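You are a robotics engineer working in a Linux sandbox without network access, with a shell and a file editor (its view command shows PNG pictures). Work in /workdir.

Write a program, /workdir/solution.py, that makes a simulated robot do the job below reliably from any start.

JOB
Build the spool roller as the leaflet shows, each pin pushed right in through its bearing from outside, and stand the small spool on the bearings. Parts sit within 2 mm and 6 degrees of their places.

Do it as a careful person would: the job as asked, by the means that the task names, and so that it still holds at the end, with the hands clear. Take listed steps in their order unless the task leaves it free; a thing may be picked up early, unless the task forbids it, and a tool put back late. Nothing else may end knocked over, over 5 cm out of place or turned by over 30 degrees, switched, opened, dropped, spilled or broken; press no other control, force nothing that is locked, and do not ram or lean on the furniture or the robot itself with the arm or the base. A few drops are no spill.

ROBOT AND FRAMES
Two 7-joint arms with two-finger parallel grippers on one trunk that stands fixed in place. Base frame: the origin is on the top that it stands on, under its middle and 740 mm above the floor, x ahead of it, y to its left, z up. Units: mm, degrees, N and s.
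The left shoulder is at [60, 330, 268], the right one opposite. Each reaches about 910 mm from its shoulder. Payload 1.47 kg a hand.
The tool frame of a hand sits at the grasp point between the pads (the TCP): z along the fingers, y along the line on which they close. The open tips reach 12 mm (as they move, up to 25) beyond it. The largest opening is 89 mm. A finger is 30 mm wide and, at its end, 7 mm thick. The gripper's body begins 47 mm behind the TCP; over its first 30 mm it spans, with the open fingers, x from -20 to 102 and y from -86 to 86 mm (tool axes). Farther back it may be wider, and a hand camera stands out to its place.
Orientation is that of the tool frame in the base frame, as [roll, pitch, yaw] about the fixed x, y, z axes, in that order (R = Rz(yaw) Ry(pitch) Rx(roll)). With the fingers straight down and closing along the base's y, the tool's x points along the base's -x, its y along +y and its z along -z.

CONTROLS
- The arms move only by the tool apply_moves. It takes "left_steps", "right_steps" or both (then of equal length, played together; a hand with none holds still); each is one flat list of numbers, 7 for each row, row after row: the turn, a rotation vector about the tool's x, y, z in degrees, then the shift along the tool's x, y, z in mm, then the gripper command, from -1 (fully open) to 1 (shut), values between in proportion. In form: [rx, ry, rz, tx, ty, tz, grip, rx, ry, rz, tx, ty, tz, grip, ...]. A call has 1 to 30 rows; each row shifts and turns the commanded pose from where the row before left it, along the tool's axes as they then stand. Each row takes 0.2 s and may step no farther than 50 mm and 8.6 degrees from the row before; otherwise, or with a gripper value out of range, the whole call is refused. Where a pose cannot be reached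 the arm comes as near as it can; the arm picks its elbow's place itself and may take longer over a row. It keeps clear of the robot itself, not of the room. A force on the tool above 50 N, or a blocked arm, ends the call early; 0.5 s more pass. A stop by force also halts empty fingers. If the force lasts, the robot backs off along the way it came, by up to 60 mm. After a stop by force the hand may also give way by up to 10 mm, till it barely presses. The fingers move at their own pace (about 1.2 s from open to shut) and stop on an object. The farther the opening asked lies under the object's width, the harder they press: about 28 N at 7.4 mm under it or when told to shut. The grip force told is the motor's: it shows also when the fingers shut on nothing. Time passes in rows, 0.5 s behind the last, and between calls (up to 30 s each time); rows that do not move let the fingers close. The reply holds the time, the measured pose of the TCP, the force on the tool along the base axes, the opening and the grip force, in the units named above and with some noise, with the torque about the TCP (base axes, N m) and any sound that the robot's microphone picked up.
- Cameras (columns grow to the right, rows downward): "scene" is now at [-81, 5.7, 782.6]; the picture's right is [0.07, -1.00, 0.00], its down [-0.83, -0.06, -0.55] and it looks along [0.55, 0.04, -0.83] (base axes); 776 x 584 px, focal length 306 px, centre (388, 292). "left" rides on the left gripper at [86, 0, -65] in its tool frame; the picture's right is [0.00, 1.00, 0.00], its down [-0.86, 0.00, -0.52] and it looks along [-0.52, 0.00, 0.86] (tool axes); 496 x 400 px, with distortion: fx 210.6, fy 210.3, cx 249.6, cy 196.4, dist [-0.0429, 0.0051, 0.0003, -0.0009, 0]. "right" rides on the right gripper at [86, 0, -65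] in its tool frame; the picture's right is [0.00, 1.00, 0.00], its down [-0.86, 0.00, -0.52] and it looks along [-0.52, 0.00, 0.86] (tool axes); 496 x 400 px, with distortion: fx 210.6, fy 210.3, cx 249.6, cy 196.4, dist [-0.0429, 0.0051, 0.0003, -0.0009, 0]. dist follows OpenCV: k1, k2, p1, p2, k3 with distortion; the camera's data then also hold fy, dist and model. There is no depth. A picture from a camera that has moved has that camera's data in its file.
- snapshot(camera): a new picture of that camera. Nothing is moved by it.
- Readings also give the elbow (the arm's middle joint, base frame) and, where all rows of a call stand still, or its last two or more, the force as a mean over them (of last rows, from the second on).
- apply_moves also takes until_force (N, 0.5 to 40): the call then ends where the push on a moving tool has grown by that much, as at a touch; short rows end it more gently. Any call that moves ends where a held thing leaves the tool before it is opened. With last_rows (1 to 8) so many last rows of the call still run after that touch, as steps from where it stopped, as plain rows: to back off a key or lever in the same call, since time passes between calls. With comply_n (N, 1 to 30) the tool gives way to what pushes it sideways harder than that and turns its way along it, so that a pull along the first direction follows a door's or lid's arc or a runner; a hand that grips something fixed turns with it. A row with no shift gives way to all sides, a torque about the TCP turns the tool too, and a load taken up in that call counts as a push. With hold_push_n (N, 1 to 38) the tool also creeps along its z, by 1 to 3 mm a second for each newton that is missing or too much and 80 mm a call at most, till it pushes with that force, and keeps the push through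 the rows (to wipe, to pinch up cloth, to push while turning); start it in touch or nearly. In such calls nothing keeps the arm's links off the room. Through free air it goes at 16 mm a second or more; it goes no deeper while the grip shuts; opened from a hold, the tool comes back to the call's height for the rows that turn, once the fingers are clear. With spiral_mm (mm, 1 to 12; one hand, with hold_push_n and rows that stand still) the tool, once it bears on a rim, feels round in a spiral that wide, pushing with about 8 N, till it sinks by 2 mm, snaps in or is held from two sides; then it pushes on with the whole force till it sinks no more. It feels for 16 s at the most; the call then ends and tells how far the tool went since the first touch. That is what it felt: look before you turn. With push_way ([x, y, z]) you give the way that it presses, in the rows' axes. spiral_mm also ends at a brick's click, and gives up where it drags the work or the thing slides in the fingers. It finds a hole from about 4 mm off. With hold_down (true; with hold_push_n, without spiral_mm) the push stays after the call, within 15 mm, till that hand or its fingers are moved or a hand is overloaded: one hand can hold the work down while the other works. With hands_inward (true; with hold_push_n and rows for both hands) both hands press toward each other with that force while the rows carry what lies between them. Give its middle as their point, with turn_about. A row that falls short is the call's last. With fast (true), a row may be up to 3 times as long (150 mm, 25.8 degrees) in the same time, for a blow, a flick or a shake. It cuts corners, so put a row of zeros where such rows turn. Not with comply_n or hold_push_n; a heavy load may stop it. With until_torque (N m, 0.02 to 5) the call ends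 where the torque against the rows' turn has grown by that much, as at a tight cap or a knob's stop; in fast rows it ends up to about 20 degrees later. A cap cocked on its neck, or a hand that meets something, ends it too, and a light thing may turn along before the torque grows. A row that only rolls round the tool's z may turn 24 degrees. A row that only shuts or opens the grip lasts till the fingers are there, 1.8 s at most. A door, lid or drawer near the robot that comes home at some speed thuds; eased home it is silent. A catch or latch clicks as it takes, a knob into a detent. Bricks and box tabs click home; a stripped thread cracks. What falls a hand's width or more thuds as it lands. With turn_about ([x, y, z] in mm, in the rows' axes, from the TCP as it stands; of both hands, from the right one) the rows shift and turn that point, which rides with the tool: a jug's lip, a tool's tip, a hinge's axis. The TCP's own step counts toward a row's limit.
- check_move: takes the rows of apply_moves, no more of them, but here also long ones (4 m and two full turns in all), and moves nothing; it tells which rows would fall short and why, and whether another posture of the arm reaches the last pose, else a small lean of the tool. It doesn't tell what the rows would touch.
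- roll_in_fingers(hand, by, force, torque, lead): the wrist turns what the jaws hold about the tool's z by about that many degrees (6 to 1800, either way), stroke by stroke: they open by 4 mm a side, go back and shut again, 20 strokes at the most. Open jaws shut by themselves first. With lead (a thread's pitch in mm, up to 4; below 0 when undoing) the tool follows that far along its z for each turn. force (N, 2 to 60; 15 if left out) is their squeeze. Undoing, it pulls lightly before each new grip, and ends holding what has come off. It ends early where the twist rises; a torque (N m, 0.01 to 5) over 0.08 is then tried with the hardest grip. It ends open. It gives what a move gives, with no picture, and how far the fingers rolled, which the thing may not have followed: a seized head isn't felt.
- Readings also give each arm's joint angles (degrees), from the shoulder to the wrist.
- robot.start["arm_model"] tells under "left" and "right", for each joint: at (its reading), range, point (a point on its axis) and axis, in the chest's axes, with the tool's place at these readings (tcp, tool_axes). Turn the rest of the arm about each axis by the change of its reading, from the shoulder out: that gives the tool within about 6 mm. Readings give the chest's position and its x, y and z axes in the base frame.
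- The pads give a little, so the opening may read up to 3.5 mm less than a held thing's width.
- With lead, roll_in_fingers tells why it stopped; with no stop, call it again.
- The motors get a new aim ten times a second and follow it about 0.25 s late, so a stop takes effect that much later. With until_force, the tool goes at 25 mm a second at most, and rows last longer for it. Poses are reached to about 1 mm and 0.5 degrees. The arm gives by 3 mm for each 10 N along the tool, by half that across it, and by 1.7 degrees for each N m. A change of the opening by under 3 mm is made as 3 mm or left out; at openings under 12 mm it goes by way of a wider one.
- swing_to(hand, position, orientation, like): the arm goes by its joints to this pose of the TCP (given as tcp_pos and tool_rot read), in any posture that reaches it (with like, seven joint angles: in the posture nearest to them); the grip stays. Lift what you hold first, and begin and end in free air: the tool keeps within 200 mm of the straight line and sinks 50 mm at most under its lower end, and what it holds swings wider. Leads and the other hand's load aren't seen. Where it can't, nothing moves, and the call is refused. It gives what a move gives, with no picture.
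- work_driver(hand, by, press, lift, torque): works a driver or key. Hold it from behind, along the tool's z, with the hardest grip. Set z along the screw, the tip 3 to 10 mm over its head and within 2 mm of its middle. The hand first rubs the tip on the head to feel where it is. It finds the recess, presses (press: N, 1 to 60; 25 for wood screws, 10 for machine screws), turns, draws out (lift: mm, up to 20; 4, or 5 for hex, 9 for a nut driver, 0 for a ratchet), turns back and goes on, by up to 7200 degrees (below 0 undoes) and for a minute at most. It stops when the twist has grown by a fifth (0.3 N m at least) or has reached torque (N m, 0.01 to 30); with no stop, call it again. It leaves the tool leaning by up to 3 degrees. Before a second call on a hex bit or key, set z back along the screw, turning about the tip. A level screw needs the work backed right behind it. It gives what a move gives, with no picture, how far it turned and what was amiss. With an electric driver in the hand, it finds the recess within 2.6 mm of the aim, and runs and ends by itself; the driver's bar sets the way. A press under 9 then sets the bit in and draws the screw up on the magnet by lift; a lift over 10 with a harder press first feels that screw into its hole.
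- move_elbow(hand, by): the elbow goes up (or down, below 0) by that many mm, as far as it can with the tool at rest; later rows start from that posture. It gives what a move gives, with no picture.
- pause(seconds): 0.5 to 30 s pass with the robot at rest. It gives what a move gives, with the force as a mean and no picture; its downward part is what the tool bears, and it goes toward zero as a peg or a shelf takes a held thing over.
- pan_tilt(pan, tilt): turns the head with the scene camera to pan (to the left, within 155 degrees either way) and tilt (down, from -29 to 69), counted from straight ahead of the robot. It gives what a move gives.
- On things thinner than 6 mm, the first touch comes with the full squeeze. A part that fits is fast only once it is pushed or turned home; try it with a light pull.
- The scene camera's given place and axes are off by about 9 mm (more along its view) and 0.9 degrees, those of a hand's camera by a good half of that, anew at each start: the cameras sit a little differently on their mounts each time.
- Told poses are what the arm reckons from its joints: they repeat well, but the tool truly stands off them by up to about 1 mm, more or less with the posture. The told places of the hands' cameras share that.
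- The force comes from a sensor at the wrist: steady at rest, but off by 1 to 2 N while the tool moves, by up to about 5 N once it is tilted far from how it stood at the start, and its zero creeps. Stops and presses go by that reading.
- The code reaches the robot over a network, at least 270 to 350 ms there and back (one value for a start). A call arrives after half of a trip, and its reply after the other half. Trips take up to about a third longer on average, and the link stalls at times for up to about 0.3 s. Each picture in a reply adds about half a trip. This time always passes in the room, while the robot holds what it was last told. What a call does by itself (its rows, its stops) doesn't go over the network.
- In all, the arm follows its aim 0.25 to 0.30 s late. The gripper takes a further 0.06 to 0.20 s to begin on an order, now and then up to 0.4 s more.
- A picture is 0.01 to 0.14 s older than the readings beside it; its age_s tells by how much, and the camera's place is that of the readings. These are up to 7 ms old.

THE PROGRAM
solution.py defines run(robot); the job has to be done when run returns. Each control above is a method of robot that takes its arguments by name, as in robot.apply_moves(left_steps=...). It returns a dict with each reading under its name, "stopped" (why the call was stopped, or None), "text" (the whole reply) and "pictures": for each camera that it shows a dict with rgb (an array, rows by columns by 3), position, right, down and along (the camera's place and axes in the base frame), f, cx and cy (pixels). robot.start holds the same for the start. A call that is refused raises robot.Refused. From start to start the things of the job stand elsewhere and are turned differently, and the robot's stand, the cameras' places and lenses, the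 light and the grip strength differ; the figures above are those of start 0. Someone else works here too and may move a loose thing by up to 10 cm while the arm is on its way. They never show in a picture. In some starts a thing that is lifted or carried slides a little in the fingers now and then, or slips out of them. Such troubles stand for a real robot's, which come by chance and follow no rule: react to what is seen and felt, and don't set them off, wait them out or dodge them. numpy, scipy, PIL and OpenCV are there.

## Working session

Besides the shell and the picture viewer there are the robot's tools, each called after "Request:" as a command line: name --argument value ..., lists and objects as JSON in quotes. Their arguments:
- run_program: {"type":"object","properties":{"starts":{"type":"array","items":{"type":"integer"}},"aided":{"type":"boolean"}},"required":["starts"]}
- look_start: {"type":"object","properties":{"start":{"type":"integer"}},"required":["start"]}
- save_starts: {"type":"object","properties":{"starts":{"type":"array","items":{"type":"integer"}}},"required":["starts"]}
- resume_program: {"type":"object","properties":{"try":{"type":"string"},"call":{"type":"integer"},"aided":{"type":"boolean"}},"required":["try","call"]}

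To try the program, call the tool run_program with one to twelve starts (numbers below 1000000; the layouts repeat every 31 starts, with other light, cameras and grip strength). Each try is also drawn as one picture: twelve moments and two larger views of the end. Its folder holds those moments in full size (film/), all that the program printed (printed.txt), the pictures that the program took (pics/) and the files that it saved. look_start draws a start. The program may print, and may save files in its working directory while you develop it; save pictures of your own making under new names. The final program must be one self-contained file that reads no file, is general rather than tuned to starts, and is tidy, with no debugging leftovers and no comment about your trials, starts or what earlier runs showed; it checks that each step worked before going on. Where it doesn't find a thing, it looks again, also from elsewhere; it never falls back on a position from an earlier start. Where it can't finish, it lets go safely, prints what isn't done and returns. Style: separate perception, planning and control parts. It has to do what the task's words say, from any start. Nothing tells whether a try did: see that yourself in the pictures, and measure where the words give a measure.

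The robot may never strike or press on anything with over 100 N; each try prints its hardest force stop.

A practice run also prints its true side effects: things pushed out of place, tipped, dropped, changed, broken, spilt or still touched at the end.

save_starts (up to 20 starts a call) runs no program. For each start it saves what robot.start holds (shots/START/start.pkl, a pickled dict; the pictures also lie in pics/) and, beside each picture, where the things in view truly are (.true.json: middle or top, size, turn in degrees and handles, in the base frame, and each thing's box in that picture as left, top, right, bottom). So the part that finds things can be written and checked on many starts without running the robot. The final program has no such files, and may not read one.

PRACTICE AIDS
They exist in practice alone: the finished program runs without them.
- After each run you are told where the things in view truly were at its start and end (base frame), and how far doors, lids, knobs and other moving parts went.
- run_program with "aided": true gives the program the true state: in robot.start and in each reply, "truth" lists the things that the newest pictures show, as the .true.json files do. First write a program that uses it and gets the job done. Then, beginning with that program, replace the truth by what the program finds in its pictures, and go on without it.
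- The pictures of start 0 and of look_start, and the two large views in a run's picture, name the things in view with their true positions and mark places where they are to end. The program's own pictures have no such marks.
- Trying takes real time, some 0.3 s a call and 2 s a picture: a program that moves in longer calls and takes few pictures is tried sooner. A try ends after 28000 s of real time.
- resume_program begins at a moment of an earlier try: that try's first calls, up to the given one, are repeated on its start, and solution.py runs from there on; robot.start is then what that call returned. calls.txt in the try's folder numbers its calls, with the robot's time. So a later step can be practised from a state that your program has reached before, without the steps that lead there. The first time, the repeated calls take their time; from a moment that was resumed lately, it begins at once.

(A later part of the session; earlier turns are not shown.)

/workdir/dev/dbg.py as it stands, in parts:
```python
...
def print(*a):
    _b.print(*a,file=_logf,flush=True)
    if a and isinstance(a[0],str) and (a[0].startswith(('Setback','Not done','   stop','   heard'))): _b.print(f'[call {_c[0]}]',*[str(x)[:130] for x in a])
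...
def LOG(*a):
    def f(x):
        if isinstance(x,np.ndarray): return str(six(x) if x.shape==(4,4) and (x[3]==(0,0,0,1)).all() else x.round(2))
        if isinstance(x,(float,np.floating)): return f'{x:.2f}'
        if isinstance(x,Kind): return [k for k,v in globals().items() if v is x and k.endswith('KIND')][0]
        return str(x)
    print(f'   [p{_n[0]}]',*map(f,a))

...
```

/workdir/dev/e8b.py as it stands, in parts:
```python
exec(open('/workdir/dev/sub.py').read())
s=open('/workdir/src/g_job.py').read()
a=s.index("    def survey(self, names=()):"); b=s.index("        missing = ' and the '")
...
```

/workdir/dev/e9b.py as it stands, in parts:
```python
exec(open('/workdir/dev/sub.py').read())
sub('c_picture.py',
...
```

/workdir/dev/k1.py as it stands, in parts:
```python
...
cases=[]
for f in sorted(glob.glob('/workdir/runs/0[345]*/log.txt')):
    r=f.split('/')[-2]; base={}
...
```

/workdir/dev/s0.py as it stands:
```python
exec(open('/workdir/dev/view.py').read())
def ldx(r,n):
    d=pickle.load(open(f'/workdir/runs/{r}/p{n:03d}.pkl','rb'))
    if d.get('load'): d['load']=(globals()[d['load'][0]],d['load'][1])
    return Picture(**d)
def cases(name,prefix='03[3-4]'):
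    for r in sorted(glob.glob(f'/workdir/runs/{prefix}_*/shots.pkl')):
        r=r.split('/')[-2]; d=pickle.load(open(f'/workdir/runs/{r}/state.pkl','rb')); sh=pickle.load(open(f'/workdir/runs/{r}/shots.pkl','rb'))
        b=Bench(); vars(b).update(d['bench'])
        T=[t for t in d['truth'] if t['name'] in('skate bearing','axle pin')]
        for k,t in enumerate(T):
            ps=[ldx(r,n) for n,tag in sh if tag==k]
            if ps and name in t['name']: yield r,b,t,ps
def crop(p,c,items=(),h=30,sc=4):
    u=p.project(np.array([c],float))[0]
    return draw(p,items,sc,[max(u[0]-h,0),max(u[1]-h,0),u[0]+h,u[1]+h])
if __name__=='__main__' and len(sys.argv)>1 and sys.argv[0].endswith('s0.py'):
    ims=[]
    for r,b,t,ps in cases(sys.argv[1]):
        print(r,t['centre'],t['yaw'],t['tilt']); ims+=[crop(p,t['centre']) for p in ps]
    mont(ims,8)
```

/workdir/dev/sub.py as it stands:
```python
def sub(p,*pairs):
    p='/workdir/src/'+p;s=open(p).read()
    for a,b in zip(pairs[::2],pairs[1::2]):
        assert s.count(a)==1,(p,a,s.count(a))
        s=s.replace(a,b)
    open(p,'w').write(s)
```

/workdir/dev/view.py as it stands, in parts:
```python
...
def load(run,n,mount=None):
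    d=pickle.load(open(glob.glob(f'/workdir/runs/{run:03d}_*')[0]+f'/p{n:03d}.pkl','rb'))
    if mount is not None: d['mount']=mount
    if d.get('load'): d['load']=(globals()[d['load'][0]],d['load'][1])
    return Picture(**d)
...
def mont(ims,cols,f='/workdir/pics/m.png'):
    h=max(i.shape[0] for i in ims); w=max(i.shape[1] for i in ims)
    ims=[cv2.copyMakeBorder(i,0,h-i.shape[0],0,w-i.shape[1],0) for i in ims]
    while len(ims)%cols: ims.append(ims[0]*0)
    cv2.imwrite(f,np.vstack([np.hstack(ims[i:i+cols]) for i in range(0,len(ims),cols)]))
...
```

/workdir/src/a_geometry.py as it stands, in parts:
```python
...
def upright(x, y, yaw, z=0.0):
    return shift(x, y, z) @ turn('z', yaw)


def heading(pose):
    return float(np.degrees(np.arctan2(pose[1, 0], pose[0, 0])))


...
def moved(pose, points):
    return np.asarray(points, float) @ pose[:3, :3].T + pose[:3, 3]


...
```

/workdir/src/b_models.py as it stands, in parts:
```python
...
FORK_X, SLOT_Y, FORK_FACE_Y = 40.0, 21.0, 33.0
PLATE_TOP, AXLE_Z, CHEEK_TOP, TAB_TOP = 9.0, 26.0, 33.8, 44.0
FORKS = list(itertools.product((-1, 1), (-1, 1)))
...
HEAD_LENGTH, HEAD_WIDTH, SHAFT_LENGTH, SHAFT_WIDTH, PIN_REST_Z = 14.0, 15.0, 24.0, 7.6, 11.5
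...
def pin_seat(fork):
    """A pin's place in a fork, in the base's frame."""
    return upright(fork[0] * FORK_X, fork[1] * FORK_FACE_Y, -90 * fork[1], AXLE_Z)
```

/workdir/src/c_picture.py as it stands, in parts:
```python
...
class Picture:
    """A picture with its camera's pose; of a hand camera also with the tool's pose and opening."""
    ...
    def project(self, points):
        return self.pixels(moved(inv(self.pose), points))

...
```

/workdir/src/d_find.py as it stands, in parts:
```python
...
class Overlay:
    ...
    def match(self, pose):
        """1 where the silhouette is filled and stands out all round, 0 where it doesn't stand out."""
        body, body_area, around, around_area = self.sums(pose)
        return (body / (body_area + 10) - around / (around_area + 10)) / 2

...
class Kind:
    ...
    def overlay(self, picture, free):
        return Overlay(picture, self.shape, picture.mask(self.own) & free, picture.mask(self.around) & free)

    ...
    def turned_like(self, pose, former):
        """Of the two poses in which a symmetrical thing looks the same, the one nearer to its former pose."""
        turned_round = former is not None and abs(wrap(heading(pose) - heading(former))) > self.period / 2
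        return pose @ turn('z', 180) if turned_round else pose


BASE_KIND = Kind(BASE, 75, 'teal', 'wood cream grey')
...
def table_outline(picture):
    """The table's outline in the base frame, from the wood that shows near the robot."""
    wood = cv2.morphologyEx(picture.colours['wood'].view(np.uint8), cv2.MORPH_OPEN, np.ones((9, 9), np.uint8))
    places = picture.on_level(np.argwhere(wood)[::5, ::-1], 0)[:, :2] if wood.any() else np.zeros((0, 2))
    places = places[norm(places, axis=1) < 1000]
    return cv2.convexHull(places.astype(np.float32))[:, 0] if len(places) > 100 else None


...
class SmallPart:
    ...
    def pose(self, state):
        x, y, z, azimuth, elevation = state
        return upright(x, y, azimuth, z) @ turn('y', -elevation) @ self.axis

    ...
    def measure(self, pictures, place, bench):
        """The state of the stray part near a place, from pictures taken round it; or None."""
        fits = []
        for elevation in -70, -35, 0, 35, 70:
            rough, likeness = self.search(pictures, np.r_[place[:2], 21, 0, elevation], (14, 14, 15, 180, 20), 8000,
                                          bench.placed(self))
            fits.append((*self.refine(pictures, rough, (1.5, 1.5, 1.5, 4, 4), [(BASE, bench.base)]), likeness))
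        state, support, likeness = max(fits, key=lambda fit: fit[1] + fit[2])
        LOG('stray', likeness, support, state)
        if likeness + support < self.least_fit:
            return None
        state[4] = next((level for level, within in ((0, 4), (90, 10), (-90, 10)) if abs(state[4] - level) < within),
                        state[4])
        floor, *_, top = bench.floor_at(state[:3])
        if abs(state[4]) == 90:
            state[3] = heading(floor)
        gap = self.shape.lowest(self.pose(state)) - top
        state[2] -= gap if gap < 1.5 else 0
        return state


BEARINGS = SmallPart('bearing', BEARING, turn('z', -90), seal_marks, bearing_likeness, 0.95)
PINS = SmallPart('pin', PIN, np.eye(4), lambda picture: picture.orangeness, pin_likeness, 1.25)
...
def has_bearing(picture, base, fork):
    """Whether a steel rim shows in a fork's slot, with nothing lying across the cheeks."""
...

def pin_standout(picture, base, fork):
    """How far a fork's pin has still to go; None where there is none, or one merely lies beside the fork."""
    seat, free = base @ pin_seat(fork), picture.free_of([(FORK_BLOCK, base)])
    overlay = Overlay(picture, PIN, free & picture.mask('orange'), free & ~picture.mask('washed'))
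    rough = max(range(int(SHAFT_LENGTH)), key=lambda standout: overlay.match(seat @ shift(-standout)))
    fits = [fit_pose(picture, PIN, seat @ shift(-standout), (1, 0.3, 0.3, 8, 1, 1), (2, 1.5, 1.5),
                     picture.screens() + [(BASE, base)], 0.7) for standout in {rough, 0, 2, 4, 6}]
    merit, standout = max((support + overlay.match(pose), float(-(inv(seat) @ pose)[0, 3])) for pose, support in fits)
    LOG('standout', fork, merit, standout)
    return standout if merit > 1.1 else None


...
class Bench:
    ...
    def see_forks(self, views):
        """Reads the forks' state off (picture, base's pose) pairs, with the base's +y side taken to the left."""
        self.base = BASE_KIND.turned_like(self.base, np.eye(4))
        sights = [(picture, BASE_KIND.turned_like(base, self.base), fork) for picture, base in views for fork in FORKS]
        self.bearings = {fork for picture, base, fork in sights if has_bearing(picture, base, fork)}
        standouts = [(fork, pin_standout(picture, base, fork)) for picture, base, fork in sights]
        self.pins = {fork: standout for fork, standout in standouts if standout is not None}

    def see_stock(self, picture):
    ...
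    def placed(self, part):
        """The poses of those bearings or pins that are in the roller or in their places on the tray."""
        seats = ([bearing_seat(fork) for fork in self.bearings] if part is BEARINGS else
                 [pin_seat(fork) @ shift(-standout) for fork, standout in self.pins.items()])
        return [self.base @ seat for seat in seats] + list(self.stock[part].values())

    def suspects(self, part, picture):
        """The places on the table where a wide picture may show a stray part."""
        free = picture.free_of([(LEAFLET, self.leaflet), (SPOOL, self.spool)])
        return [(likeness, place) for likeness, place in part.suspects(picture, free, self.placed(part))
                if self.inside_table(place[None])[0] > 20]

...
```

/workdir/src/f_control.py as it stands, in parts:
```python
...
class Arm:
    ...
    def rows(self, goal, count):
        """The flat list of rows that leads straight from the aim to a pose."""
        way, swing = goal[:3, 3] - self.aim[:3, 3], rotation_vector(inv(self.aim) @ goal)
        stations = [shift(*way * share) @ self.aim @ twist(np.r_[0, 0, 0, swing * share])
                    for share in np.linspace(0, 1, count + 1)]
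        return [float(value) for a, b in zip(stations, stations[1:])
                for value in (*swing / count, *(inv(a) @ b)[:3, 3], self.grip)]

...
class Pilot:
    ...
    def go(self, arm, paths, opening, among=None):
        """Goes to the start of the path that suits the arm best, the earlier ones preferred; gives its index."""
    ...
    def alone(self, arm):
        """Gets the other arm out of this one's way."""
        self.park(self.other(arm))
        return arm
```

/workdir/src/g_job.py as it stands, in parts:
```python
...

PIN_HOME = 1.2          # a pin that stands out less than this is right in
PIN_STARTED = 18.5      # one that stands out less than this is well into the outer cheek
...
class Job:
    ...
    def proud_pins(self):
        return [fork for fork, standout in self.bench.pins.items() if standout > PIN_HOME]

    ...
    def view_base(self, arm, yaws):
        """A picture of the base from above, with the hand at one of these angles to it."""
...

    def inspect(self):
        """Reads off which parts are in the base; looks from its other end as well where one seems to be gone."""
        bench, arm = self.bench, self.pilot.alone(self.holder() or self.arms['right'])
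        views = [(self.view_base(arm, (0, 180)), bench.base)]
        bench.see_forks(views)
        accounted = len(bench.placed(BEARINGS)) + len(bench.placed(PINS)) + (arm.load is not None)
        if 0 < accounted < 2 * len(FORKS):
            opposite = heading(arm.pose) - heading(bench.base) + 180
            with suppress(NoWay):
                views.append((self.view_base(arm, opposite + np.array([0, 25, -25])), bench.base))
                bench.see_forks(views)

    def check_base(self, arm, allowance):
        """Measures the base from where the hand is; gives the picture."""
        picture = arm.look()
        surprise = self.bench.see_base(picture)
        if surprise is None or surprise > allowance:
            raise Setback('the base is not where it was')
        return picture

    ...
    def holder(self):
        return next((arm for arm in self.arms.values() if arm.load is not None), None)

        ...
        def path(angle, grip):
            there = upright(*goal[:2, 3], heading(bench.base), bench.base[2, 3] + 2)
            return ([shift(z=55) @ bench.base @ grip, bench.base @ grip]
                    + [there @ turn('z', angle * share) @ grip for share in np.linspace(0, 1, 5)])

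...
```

View /workdir/pics/m.png

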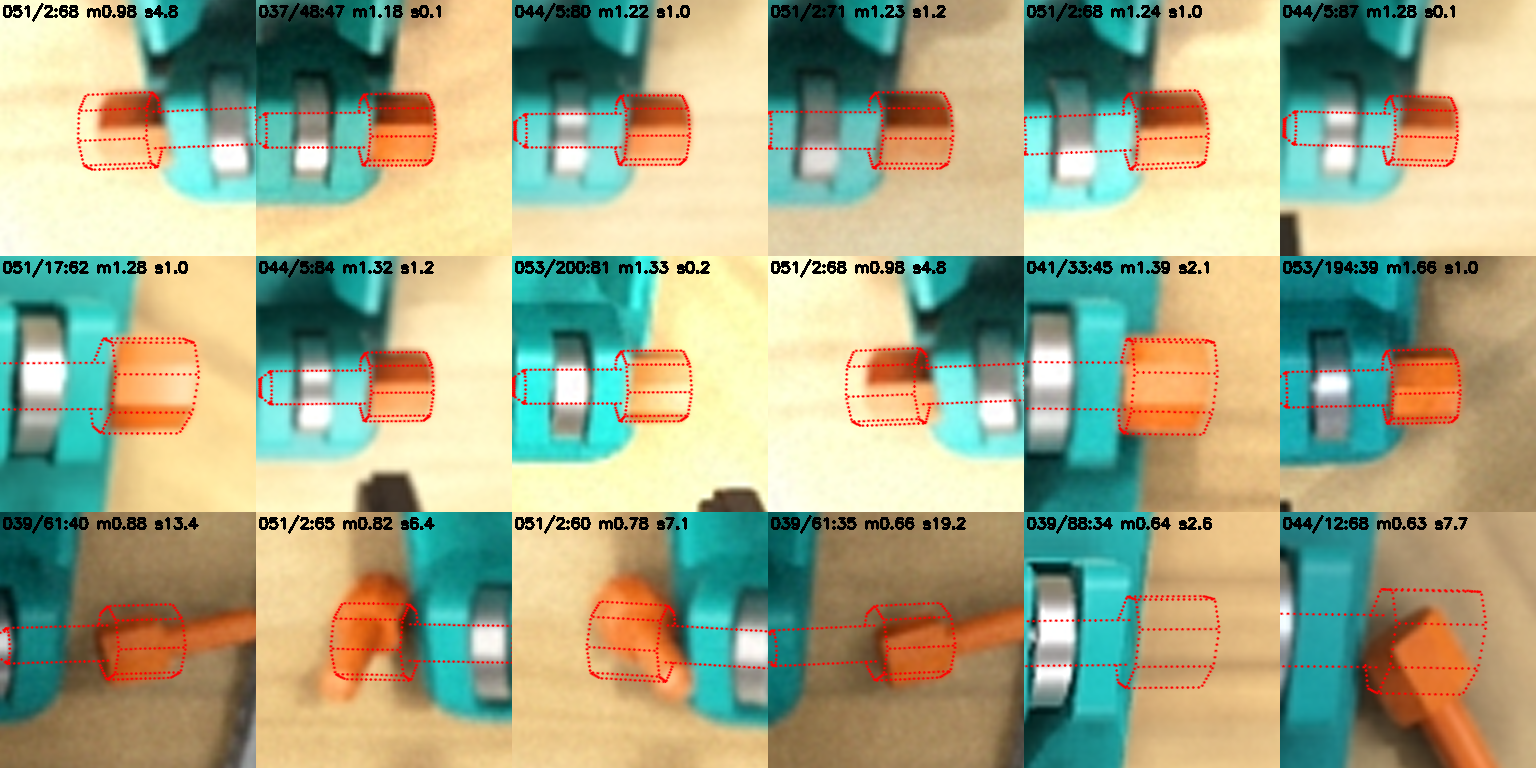

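```bash
cd /workdir && sed -i 's/return standout if merit > 1.1 else None/return standout if merit > 1.05 else None/' src/d_find.py && cat > dev/k7.py <<'E'
exec(open('/workdir/dev/s0.py').read())
import os
res=pickle.load(open('/tmp/forks5.pkl','rb')); rows=[]
for r,n,fork,base,m,so,label,*_ in res:
    f=f'/workdir/runs/{r}/t{n:03d}.pkl'
    if not label or not os.path.exists(f): continue
    T=pickle.load(open(f,'rb')); B=[t for t in T if t['name']=='roller base']
    if not B: continue
    tb=BASE_KIND.turned_like(upright(*B[0]['centre'][:2],B[0]['yaw']),base); seat=tb@pin_seat(fork)
    for t in T:
        if t['name']=='axle pin':
            q=moved(inv(seat),t['centre'])
            if norm(q[1:])<4 and -20<q[0]<9: rows.append((so,5-q[0]))
a=np.array(rows); print(len(a), T[0])
for lo,hi in (-1,0.1),(0.1,0.4),(0.4,0.8),(0.8,1.2),(1.2,2),(2,9):
    s=a[(a[:,0]>=lo)&(a[:,0]<hi)]
    if len(s): print(lo,hi,len(s),s.mean(0),s[:,1].std().round(2),s[:,1].max().round(2))
E
python dev/k7.py; for g in 1.3 0.6; do python dev/k5.py $g 2 | grep -v "^ -"; done
```

```text
332 {'name': 'roller base', 'centre': [475.0, 29.0, 22.0], 'size': [150.0, 86.0, 44.0], 'yaw': 1.0, 'tilt': 0, 'foot_top_z': [0.0, 44.0]}
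-1 0.1 70 [0.02 0.16] 0.48 1.0
0.1 0.4 180 [0.2  0.19] 0.48 1.0
0.4 0.8 35 [0.61 0.81] 0.44 1.69
0.8 1.2 43 [1.05 1.11] 0.41 2.18
1.2 2 2 [1.25 1.  ] 0.0 1.0
2 9 2 [4.97 2.69] 2.27 4.96
414 302 pos [0.82 0.96 1.07 1.44] neg [0.36 0.57 0.73 0.91]
 + ('041_start43', 45, (-1, 1)) 0.82 4.87 0.13
 + ('030_start6', 46, (-1, 1)) 0.82 -0.06 0.04
 + ('051_start14', 63, (1, -1)) 0.92 3.7 0.69
 + ('030_start10', 49, (-1, 1)) 0.93 0.89 0.88
 + ('041_start41', 34, (-1, -1)) 0.96 0.09 0.09
 + ('041_start39', 34, (-1, -1)) 0.98 0.1 0.22
 + ('051_start4', 78, (-1, 1)) 0.98 4.69 0.17
 + ('041_start41', 53, (-1, 1)) 0.99 0.11 0.05
diff [-0.58 -0.44 -0.17  0.01  1.02  2.5   4.74]
414 302 pos [1.09 1.19 1.41 1.66] neg [0.24 0.35 0.46 0.7 ]
 + ('043_start2', 44, (1, -1)) 1.09 0.15 0.16
 + ('030_start9', 61, (-1, 1)) 1.17 1.04 0.94
 + ('030_start9', 75, (-1, -1)) 1.18 0.09 0.1
 + ('030_start9', 45, (1, -1)) 1.18 0.02 0.05
 + ('051_start2', 80, (1, 1)) 1.19 1.14 1.19
 + ('051_start2', 70, (1, -1)) 1.19 0.56 0.62
 + ('053_start200', 39, (-1, -1)) 1.2 0.1 0
 + ('051_start2', 60, (1, -1)) 1.2 0.36 0.4
diff [-0.56 -0.24 -0.08 -0.    0.21  0.39  1.06]
```

```bash
cd /workdir && python dev/k5.py 1 1 >/dev/null; python - <<'E'
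import pickle,collections,re
res=pickle.load(open('/tmp/forks5.pkl','rb'))
H=collections.defaultdict(lambda: collections.defaultdict(dict))
for r,n,fork,base,m,so,label,*_ in res:
    if label: H[r][n][fork]=so
k=0
for r in H:
    if max(max(v.values()) for v in H[r].values())>0.85 and r>='039':
        L=open(f'/workdir/runs/{r}/log.txt').read().split('\n'); ev=[]; cur=0
        for l in L:
            m=re.match(r'\s+\[p(\d+)\]',l)
            if m: cur=int(m[1])
            if l.startswith('== press_again'): ev.append((cur+.5,'AGAIN'+l[15:25].split(']')[0].replace(' ','')))
            if l.startswith('== move_base') and '180' in l: ev.append((cur+.5,'TURN'))
        for n,v in H[r].items(): ev.append((n,'/'.join(f'{v[f]:.1f}' if f in v else '-' for f in [(-1,-1),(-1,1),(1,-1),(1,1)])))
        print(r,' '.join(e for _,e in sorted(ev)))
E
```

```text
039_start31 0.6/-/-/- 1.0/-/0.1/- 0.2/0.2/0.0/- 0.2/0.0/0.0/0.4
039_start35 0.1/-/-/- 1.3/-/0.1/- AGAIN[(-1,-1) 0.2/-/0.2/- 0.4/0.2/0.1/- 0.5/0.1/0.2/0.2
039_start40 0.2/-/-/- 0.2/-/-/- 0.8/-/0.3/- 0.3/0.1/1.1/- -0.1/0.9/0.1/0.1
039_start60 0.2/-/-/- 0.4/-/0.9/- 0.3/0.1/-0.1/- 0.4/1.0/0.3/0.4
039_start61 AGAIN[(-1,-1) -/-/0.1/- -/-/0.2/- -/-/0.1/- -/-/0.3/- 0.0/-/1.0/- 0.0/0.3/0.2/- TURN -/0.3/0.2/0.1 -/0.0/0.3/-0.0 0.2/0.0/0.6/0.4
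039_start84 0.2/-/-/- 0.1/-/0.3/- TURN -/0.2/-/-0.0 0.2/0.4/-/0.0 1.0/0.2/0.2/0.3
039_start86 0.1/-/-/- 1.0/-/0.2/- 0.2/0.2/0.4/- TURN -/0.4/0.2/0.1 0.2/0.2/0.7/0.1
039_start88 0.2/-/-/- 1.2/-/0.1/- AGAIN[(-1,-1) 1.3/-/0.4/- AGAIN[(-1,-1) 0.3/-/0.2/- 0.1/0.3/0.6/- 1.1/0.9/0.2/0.2
041_start32 0.2/-/-/- 1.2/-/0.0/- 0.1/0.0/0.6/- 0.9/0.8/0.1/0.2
041_start33 0.1/-/-/- 0.1/-/0.2/- 0.3/0.2/2.1/- 0.2/0.2/0.8/- 0.0/0.7/0.4/0.2
041_start34 0.2/-/-/- 0.2/-/0.2/- 0.0/0.2/0.1/- 0.2/0.2/0.0/- 0.5/1.1/0.0/0.1
041_start37 0.1/-/-/- 1.1/-/0.0/- 0.2/0.2/0.5/- 0.2/0.2/0.1/0.2
041_start38 0.2/-/-/- 0.3/-/-/- 1.1/-/0.2/- 0.1/0.1/0.1/- -0.0/0.4/0.1/0.1
041_start39 0.2/-/-/- 0.2/-/-/- 1.3/-/0.2/- AGAIN[(-1,-1) 0.0/-/0.2/- -0.0/-0.0/-0.0/- -0.1/1.0/-0.0/-0.0
041_start41 0.1/-/-/- 1.8/-/0.2/- 1.4/-/0.0/- AGAIN[(-1,-1) 0.4/-/0.2/- 0.2/0.1/0.5/- 0.4/1.1/0.1/0.1
041_start43 0.2/-/-/- 0.1/-/0.2/- -0.0/0.1/0.3/- 0.9/0.9/0.2/0.1
041_start44 0.1/-/-/- 0.2/-/0.1/- TURN -/0.0/-/0.2 0.1/0.2/-/-0.0 0.9/0.3/0.2/0.1
041_start45 0.1/-/-/- 0.9/-/0.1/- 0.1/0.0/0.3/- 0.1/1.1/0.2/0.4
041_start90 0.1/-/-/- 1.0/-/0.1/- 0.2/0.2/0.5/- 0.3/0.2/0.1/0.2
043_start0 5.2/-/-/- AGAIN[(-1,-1) 0.6/-/-/- 0.7/-/0.2/- 0.2/0.2/0.0/- 0.2/1.0/0.2/0.2
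043_start2 0.3/-/-/- 0.4/-/0.1/- 0.2/0.4/0.2/- 0.7/1.0/0.2/0.2
044_start1 0.2/-/-/- 0.2/-/-/- 1.1/-/-0.0/- 1.1/-/0.1/- 1.1/-/0.1/- 0.1/0.1/0.0/- 1.0/0.8/0.2/0.2
044_start10 0.0/-/-/- 1.1/-/-0.1/- 1.2/-/0.1/- 0.2/0.1/0.0/- 0.1/0.6/0.2/0.2
044_start12 0.1/-/-/- 1.1/-/0.2/- 0.2/0.1/0.5/- 0.1/0.7/0.2/0.2
044_start13 0.1/-/-/- 1.0/-/0.1/- TURN -/0.1/-/1.0 -/-0.0/-/1.2 -/-0.2/-/1.1 0.1/0.3/-/0.8 1.1/0.5/0.1/0.0
044_start3 0.2/-/-/- 1.0/-/0.6/- 0.0/0.2/-0.1/- 0.3/0.7/0.0/0.3
044_start5 0.9/-/-/- 1.2/-/0.4/- TURN -/0.2/-/1.0 -/0.2/-/1.2 -/-0.2/-/1.2 AGAIN[(1,1) -/0.1/-/-0.0 -/0.1/-/0.1 0.3/0.3/-/1.0 1.0/0.8/0.1/-0.0
044_start6 -/0.2/-/- 0.1/0.3/-/- 1.1/0.2/0.2/- 0.9/1.0/0.1/0.1
044_start7 0.0/-/-/- 1.1/-/-0.1/- 0.1/0.2/0.0/- 0.2/0.2/0.2/0.2
044_start9 0.1/-/-/- 0.2/-/-/- 0.2/-/-/- 0.2/-/-/- -0.0/-/-/- 1.1/-/0.1/- 0.2/0.1/-0.0/- 1.0/0.1/0.0/0.2
051_start14 0.2/-/-/- 0.7/-/0.2/- 0.7/-/0.2/- 0.7/-/0.3/- -0.0/0.1/0.7/- 0.2/0.2/0.6/- 0.1/0.2/0.6/- 0.1/0.9/-0.1/0.2
051_start16 0.2/-/-/- 1.2/-/0.1/- TURN -/0.1/-/1.1 0.2/0.3/-/0.2 0.2/0.3/-/0.1 0.0/0.2/-/0.2 0.1/0.1/-/0.2 -0.0/0.1/-/-0.0 0.5/0.4/0.1/0.5
051_start17 0.2/-/-/- 0.0/-/0.1/- 0.1/0.3/0.5/- TURN -/0.5/0.2/0.4 0.0/0.3/1.0/0.2
051_start2 0.2/-/-/- 0.2/-/0.4/- 0.4/-/0.4/- 0.1/-/0.1/0.3 AGAIN[(-1,1) 0.1/-/0.7/1.1 0.1/-/4.8/1.0 0.3/-/0.6/1.3 0.0/-/0.4/1.2 0.3/0.2/0.5/1.2
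051_start22 0.3/-/-/- 0.7/-/0.1/- TURN -/0.2/-/0.9 0.3/0.2/-/-0.2 0.6/0.2/0.2/-0.0
051_start25 TURN 0.2/-/-/- 0.3/-/-/- 0.1/-/-/- 0.2/-/0.3/- 0.2/-/0.2/- 0.2/-/0.0/- -0.0/0.0/0.7/- 0.2/1.0/0.2/0.0
051_start27 0.1/-/-/- 1.1/-/0.2/- 0.0/0.1/0.1/- 0.1/1.1/0.1/0.1
051_start4 0.1/-/-/- 0.5/-/0.1/- 0.2/0.2/0.3/- 1.2/0.4/0.3/0.2 AGAIN[(-1,-1) 0.1/0.2/0.1/0.2
053_start194 -0.0/-/-/- 1.0/-/0.2/- 0.2/0.0/0.3/- 0.7/1.0/0.3/-0.0
```

```bash
cd /workdir && python - <<'E'
exec(open('/workdir/dev/sub.py').read())
sub('d_find.py','''def pin_standout(picture, base, fork):
    """How far a fork's pin has still to go; None where there is none, or one merely lies beside the fork."""
''','''def pin_in_fork(picture, base, fork):
    """How well a picture bears out a pin in a fork, from 0 to 2, and how far that pin has still to go."""
''','''    merit, standout = max((support + overlay.match(pose), float(-(inv(seat) @ pose)[0, 3])) for pose, support in fits)
    LOG('standout', fork, merit, standout)
    return standout if merit > 1.05 else None
''','''    LOG('standout', fork, *max((support + overlay.match(pose), float(-(inv(seat) @ pose)[0, 3])) for pose, support in fits))
    return max((support + overlay.match(pose), float(-(inv(seat) @ pose)[0, 3])) for pose, support in fits)
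''','''        sights = [(picture, BASE_KIND.turned_like(base, self.base), fork) for picture, base in views for fork in FORKS]
        self.bearings = {fork for picture, base, fork in sights if has_bearing(picture, base, fork)}
        standouts = [(fork, pin_standout(picture, base, fork)) for picture, base, fork in sights]
        self.pins = {fork: standout for fork, standout in standouts if standout is not None}
''','''        views = [(picture, BASE_KIND.turned_like(base, self.base)) for picture, base in views]
        self.bearings = {fork for fork in FORKS if any(has_bearing(*view, fork) for view in views)}
        pins = {fork: max(pin_in_fork(*view, fork) for view in views) for fork in self.bearings}
        self.pins = {fork: standout for fork, (merit, standout) in sorted(pins.items()) if merit > 1.05}
''','''        if likeness + support < self.least_fit:
''','''        if likeness + support < self.least_fit or bench.in_fork(self, self.pose(state)):
''','''    def suspects(self, part, picture):
        """The places on the table''','''    def in_fork(self, part, pose):
        """Whether a part at this pose sits on a fork's axle line, where lifting it might lift the base."""
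        x, y, z = moved(inv(self.base) @ pose, (-HEAD_LENGTH / 2 * (part is PINS), 0, 0))
        return np.hypot(abs(x) - FORK_X, z - AXLE_Z) < (7 if part is PINS else 3) and abs(y) < 2 * FORK_FACE_Y

    def suspects(self, part, picture):
        """The places on the table''')
s=open('/workdir/src/g_job.py').read()
a=s.index("    def inspect(self):"); b=s.index("    def check_base(")
new='''    def inspect(self):
        """Reads off which parts are in the base; looks from its other sides as well where one seems gone or loose."""
        bench, arm = self.bench, self.pilot.alone(self.holder() or self.arms['right'])
        views = [(self.view_base(arm, (0, 180)), bench.base)]
        bench.see_forks(views)
        for yaw in heading(arm.pose) - heading(bench.base) + np.array([180, 90, -90]):
            accounted = len(bench.placed(BEARINGS)) + len(bench.placed(PINS)) + (arm.load is not None)
            if 0 < accounted < 2 * len(FORKS) or self.proud_pins():
                with suppress(NoWay):
                    views.append((self.view_base(arm, yaw + np.array([0, 25, -25])), bench.base))
                    bench.see_forks(views)

'''
open('/workdir/src/g_job.py','w').write(s[:a]+new+s[b:])
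sub('g_job.py','PIN_HOME = 1.2 ','PIN_HOME = 1.5 ')
E
cat dev/t51.py | head -30; cat > dev/o1.py <<'E'
exec(open('/workdir/dev/s0.py').read())
import json
def pic(f):
    d=json.load(open(f[:-4]+'.json')); d['rgb']=cv2.imread(f)[...,::-1].copy(); return Picture(d)
def scenes():
    out={}
    for r in sorted(glob.glob('/workdir/runs/0[345]*')):
        n=int(r.split('start')[-1]); f=sorted(glob.glob(r+'/pics/*_scene.png'))
        if len(f)>0 and f[0].endswith('000_scene.png'): out.setdefault(n%31,[]).append((r.split('/')[-1],f[:2]))
    return out
def show(p,outlines):
    im=p.rgb[...,::-1].copy()
    for o,c in zip(outlines,[(0,0,255),(255,0,0),(0,255,0)]):
        if o is None: continue
        pts=np.vstack([np.linspace(a,b,20) for a,b in zip(o,np.roll(o,-1,0))])
        cv2.polylines(im,[p.project(np.c_[pts,np.zeros(len(pts))]).round().astype(np.int32)],True,c,3)
    return cv2.resize(im,None,fx=.33,fy=.33,interpolation=cv2.INTER_AREA)
if sys.argv[0].endswith('o1.py'):
    S=scenes(); ims=[]
    for k in sorted(S):
        r,fs=S[k][-1]; p=pic(fs[0]); im=show(p,[table_outline(p)]); cv2.putText(im,r,(2,12),0,0.45,(0,255,255),1); ims.append(im)
    mont(ims,7)
E
python dev/o1.py
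```

```text
exec(open('/workdir/dev/s0.py').read().split("if __name__")[0])
import json,time,re,os
from multiprocessing import Pool
NAMES={'leaflet':'leaflet','base':'roller base','spool':'small spool','tray':'roller parts tray'}
def truth(s):
    T={}
    for c in ('left','right','scene'):
        for t in json.load(open(f'/workdir/shots/{s%31}/pics/000_{c}.true.json'))['things']: T[t['name']]=t
    return T
def one(c):
    r,n,s=c; p=ldx(r,n) if r else Picture(pickle.load(open(f'/workdir/shots/{s}/start.pkl','rb'))['pictures']['scene'])
    if p.tool is not None: return None
    out={}; free=p.free_of(); t=time.time()
    for name,kind in Bench.KINDS.items():
        pose,m=kind.search(p,free); T=truth(s).get(NAMES[name])
        if pose is not None and T: out[name]=(m,norm(pose[:2,3]-T['centre'][:2]),abs(wrap(heading(pose)-T['yaw'],180)))
        if m>kind.least_match: free&=~p.silhouette(kind.shape,pose)
        if n==1: break
    return c,out,time.time()-t
C=[(None,1,int(s)) for s in sorted(os.listdir('/workdir/shots'),key=int)]
seen=set()
for d in sorted(glob.glob('/workdir/runs/0[34]*_start*/log.txt'),reverse=True):
    r=d.split('/')[-2]; s=int(r.split('start')[1])
    ns=sorted({int(x) for x in re.findall(r'\[p([2-5])\] (?:leaflet|base|spool|tray) 0\.\d\d \[',open(d).read())})
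    if s in seen and s!=2: continue
    seen.add(s); C+=[(r,n,s) for n in ns if os.path.exists(f'/workdir/runs/{r}/p{n:03d}.pkl')]
R=[x for x in Pool(2).map(one,[c for c in C if c[2]%31!=11]) if x]
print(len(R),'pictures, mean s',np.mean([x[2] for x in R]).round(1))
for name,kind in Bench.KINDS.items():
    A=np.array([o[name] for _,o,_ in R if name in o]); print(name,len(A),'match min/med',A[:,0].min().round(2),np.median(A[:,0]).round(2),'err med/max',np.median(A[:,1:],0).round(1),A[:,1:].max(0).round(1))
```

View /workdir/pics/m.png

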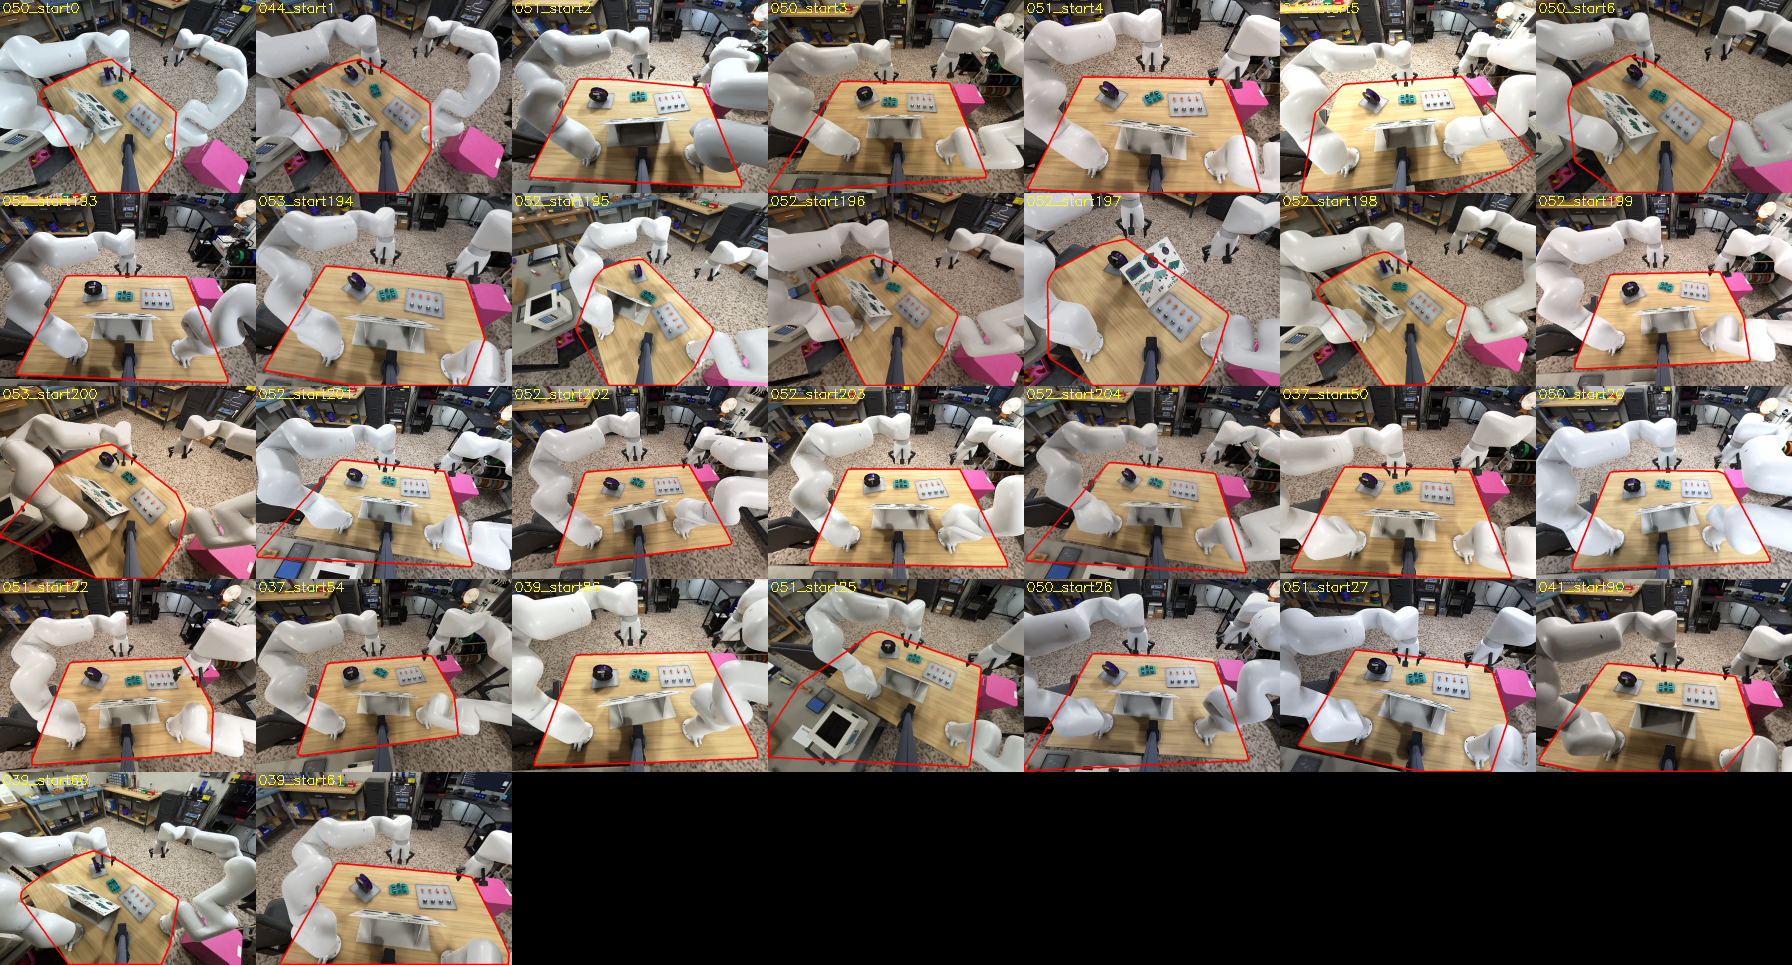

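```bash
cd /workdir; wc -l src/*; cat dev/o1.py; grep -n "def table_outline" -A60 src/d_find.py
```

```text
   166 src/a_geometry.py
   133 src/b_models.py
   198 src/c_picture.py
   503 src/d_find.py
   447 src/e_plan.py
   226 src/f_control.py
   651 src/g_job.py
  2324 total
exec(open('/workdir/dev/s0.py').read())
import json
def pic(f):
    d=json.load(open(f[:-4]+'.json')); d['rgb']=cv2.imread(f)[...,::-1].copy(); return Picture(d)
def scenes():
    out={}
    for r in sorted(glob.glob('/workdir/runs/0[345]*')):
        n=int(r.split('start')[-1]); f=sorted(glob.glob(r+'/pics/*_scene.png'))
        if len(f)>0 and f[0].endswith('000_scene.png'): out.setdefault(n%31,[]).append((r.split('/')[-1],f[:2]))
    return out
def show(p,outlines):
    im=p.rgb[...,::-1].copy()
    for o,c in zip(outlines,[(0,0,255),(255,0,0),(0,255,0)]):
        if o is None: continue
        pts=np.vstack([np.linspace(a,b,20) for a,b in zip(o,np.roll(o,-1,0))])
        cv2.polylines(im,[p.project(np.c_[pts,np.zeros(len(pts))]).round().astype(np.int32)],True,c,3)
    return cv2.resize(im,None,fx=.33,fy=.33,interpolation=cv2.INTER_AREA)
if sys.argv[0].endswith('o1.py'):
    S=scenes(); ims=[]
    for k in sorted(S):
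        r,fs=S[k][-1]; p=pic(fs[0]); im=show(p,[table_outline(p)]); cv2.putText(im,r,(2,12),0,0.45,(0,255,255),1); ims.append(im)
    mont(ims,7)
179:def table_outline(picture):
180-    """The table's outline in the base frame, from the wood that shows near the robot."""
181-    wood = cv2.morphologyEx(picture.colours['wood'].view(np.uint8), cv2.MORPH_OPEN, np.ones((9, 9), np.uint8))
182-    places = picture.on_level(np.argwhere(wood)[::5, ::-1], 0)[:, :2] if wood.any() else np.zeros((0, 2))
183-    places = places[norm(places, axis=1) < 1000]
184-    return cv2.convexHull(places.astype(np.float32))[:, 0] if len(places) > 100 else None
185-
186-
187-def pins_side_down(picture, tray):
188-    """The tray's pose, turned so that the pins lie on its -y side."""
189-    orange = np.argwhere(picture.colours['orange'] & picture.silhouette(TRAY, tray))[:, ::-1]
190-    side = moved(inv(tray), picture.on_level(orange, PIN_REST_Z))[:, 1].mean() if len(orange) else 0
191-    return tray @ turn('z', 180) if side > 0 else tray
192-
193-
194-# ======================================================================================
195-# Perception: the bearings and the pins
196-# ======================================================================================
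197-
198-def bearing_likeness(picture, centres, axes):
199-    """How much a black seal between two steel rings shows on the near face of each supposed bearing."""
200-    sight = unit(picture.pose[:3, 3] - centres)
201-    facing, across = (sight * axes).sum(1, keepdims=True), unit(np.cross(axes, sight))
202-    faces = centres + axes * np.sign(facing) * BEARING_WIDTH / 2
203-    spokes = np.array(circle(0, 0, 1, 12)) @ np.stack([across, np.cross(axes, across)], 1)
204-    inner, seal, outer = (picture.sample(picture.brightness, picture.project(faces[:, None] + radius * spokes))
205-                          for radius in (5.0, 7.8, 10.6))
206-    contrast = np.clip(inner - seal, -0.3, 0.6) + np.clip(outer - seal, -0.3, 0.6)
207-    return contrast.mean(1) / 1.2 * np.minimum(2.5 * abs(facing[:, 0]), 1)
208-
209-
210-def pin_likeness(picture, centres, axes):
211-    """How well orange fills the outline of each supposed pin, and ends there."""
212-    sight = unit(picture.pose[:3, 3] - centres)
213-    facing, across = abs((sight * axes).sum(1))[:, None, None], unit(np.cross(axes, sight))[:, None]
214-    onward = np.cross(sight[:, None], across)
215-    stations = np.array([(along, side * radius) for side in (-1, 1) for along, radius in
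216-                         ((-12, 7.7), (-7, 7.7), (-2, 7.7), (8, 3.8), (14, 3.8), (20, 3.8))])[:, :, None]
217-    ends = np.array(2 * [(-HEAD_LENGTH, -7.7), (SHAFT_LENGTH, 1)])[:, :, None]
218-
219-    def orange(gap):
220-        flanks = stations[:, 0] * axes[:, None] + (stations[:, 1] + gap * np.sign(stations[:, 1])) * across
221-        tips = ends[:, 0] * axes[:, None] + (ends[:, 1] * facing + gap * np.sign(ends[:, 1])) * onward
222-        points = centres[:, None] + np.concatenate([flanks, tips], 1)
223-        return picture.sample(picture.orangeness, picture.project(points)).mean(1)
224-
225-    return orange(-1.7) - orange(1.7)
226-
227-
228-def seal_marks(picture):
229-    """Narrow dark lines."""
230-    return cv2.morphologyEx(picture.brightness, cv2.MORPH_BLACKHAT, np.ones((7, 7))) * ~picture.mask('teal orange')
231-
232-
233-class SmallPart:
234-    """How a pin or a bearing is told in any attitude.
235-
236-    Its state is x, y, z and the azimuth and elevation of its axis; axis turns the x axis onto that one."""
237-
238-    def __init__(self, name, shape, axis, marks, likeness, least_fit):
239-        self.name, self.shape, self.axis = name, shape, axis
```

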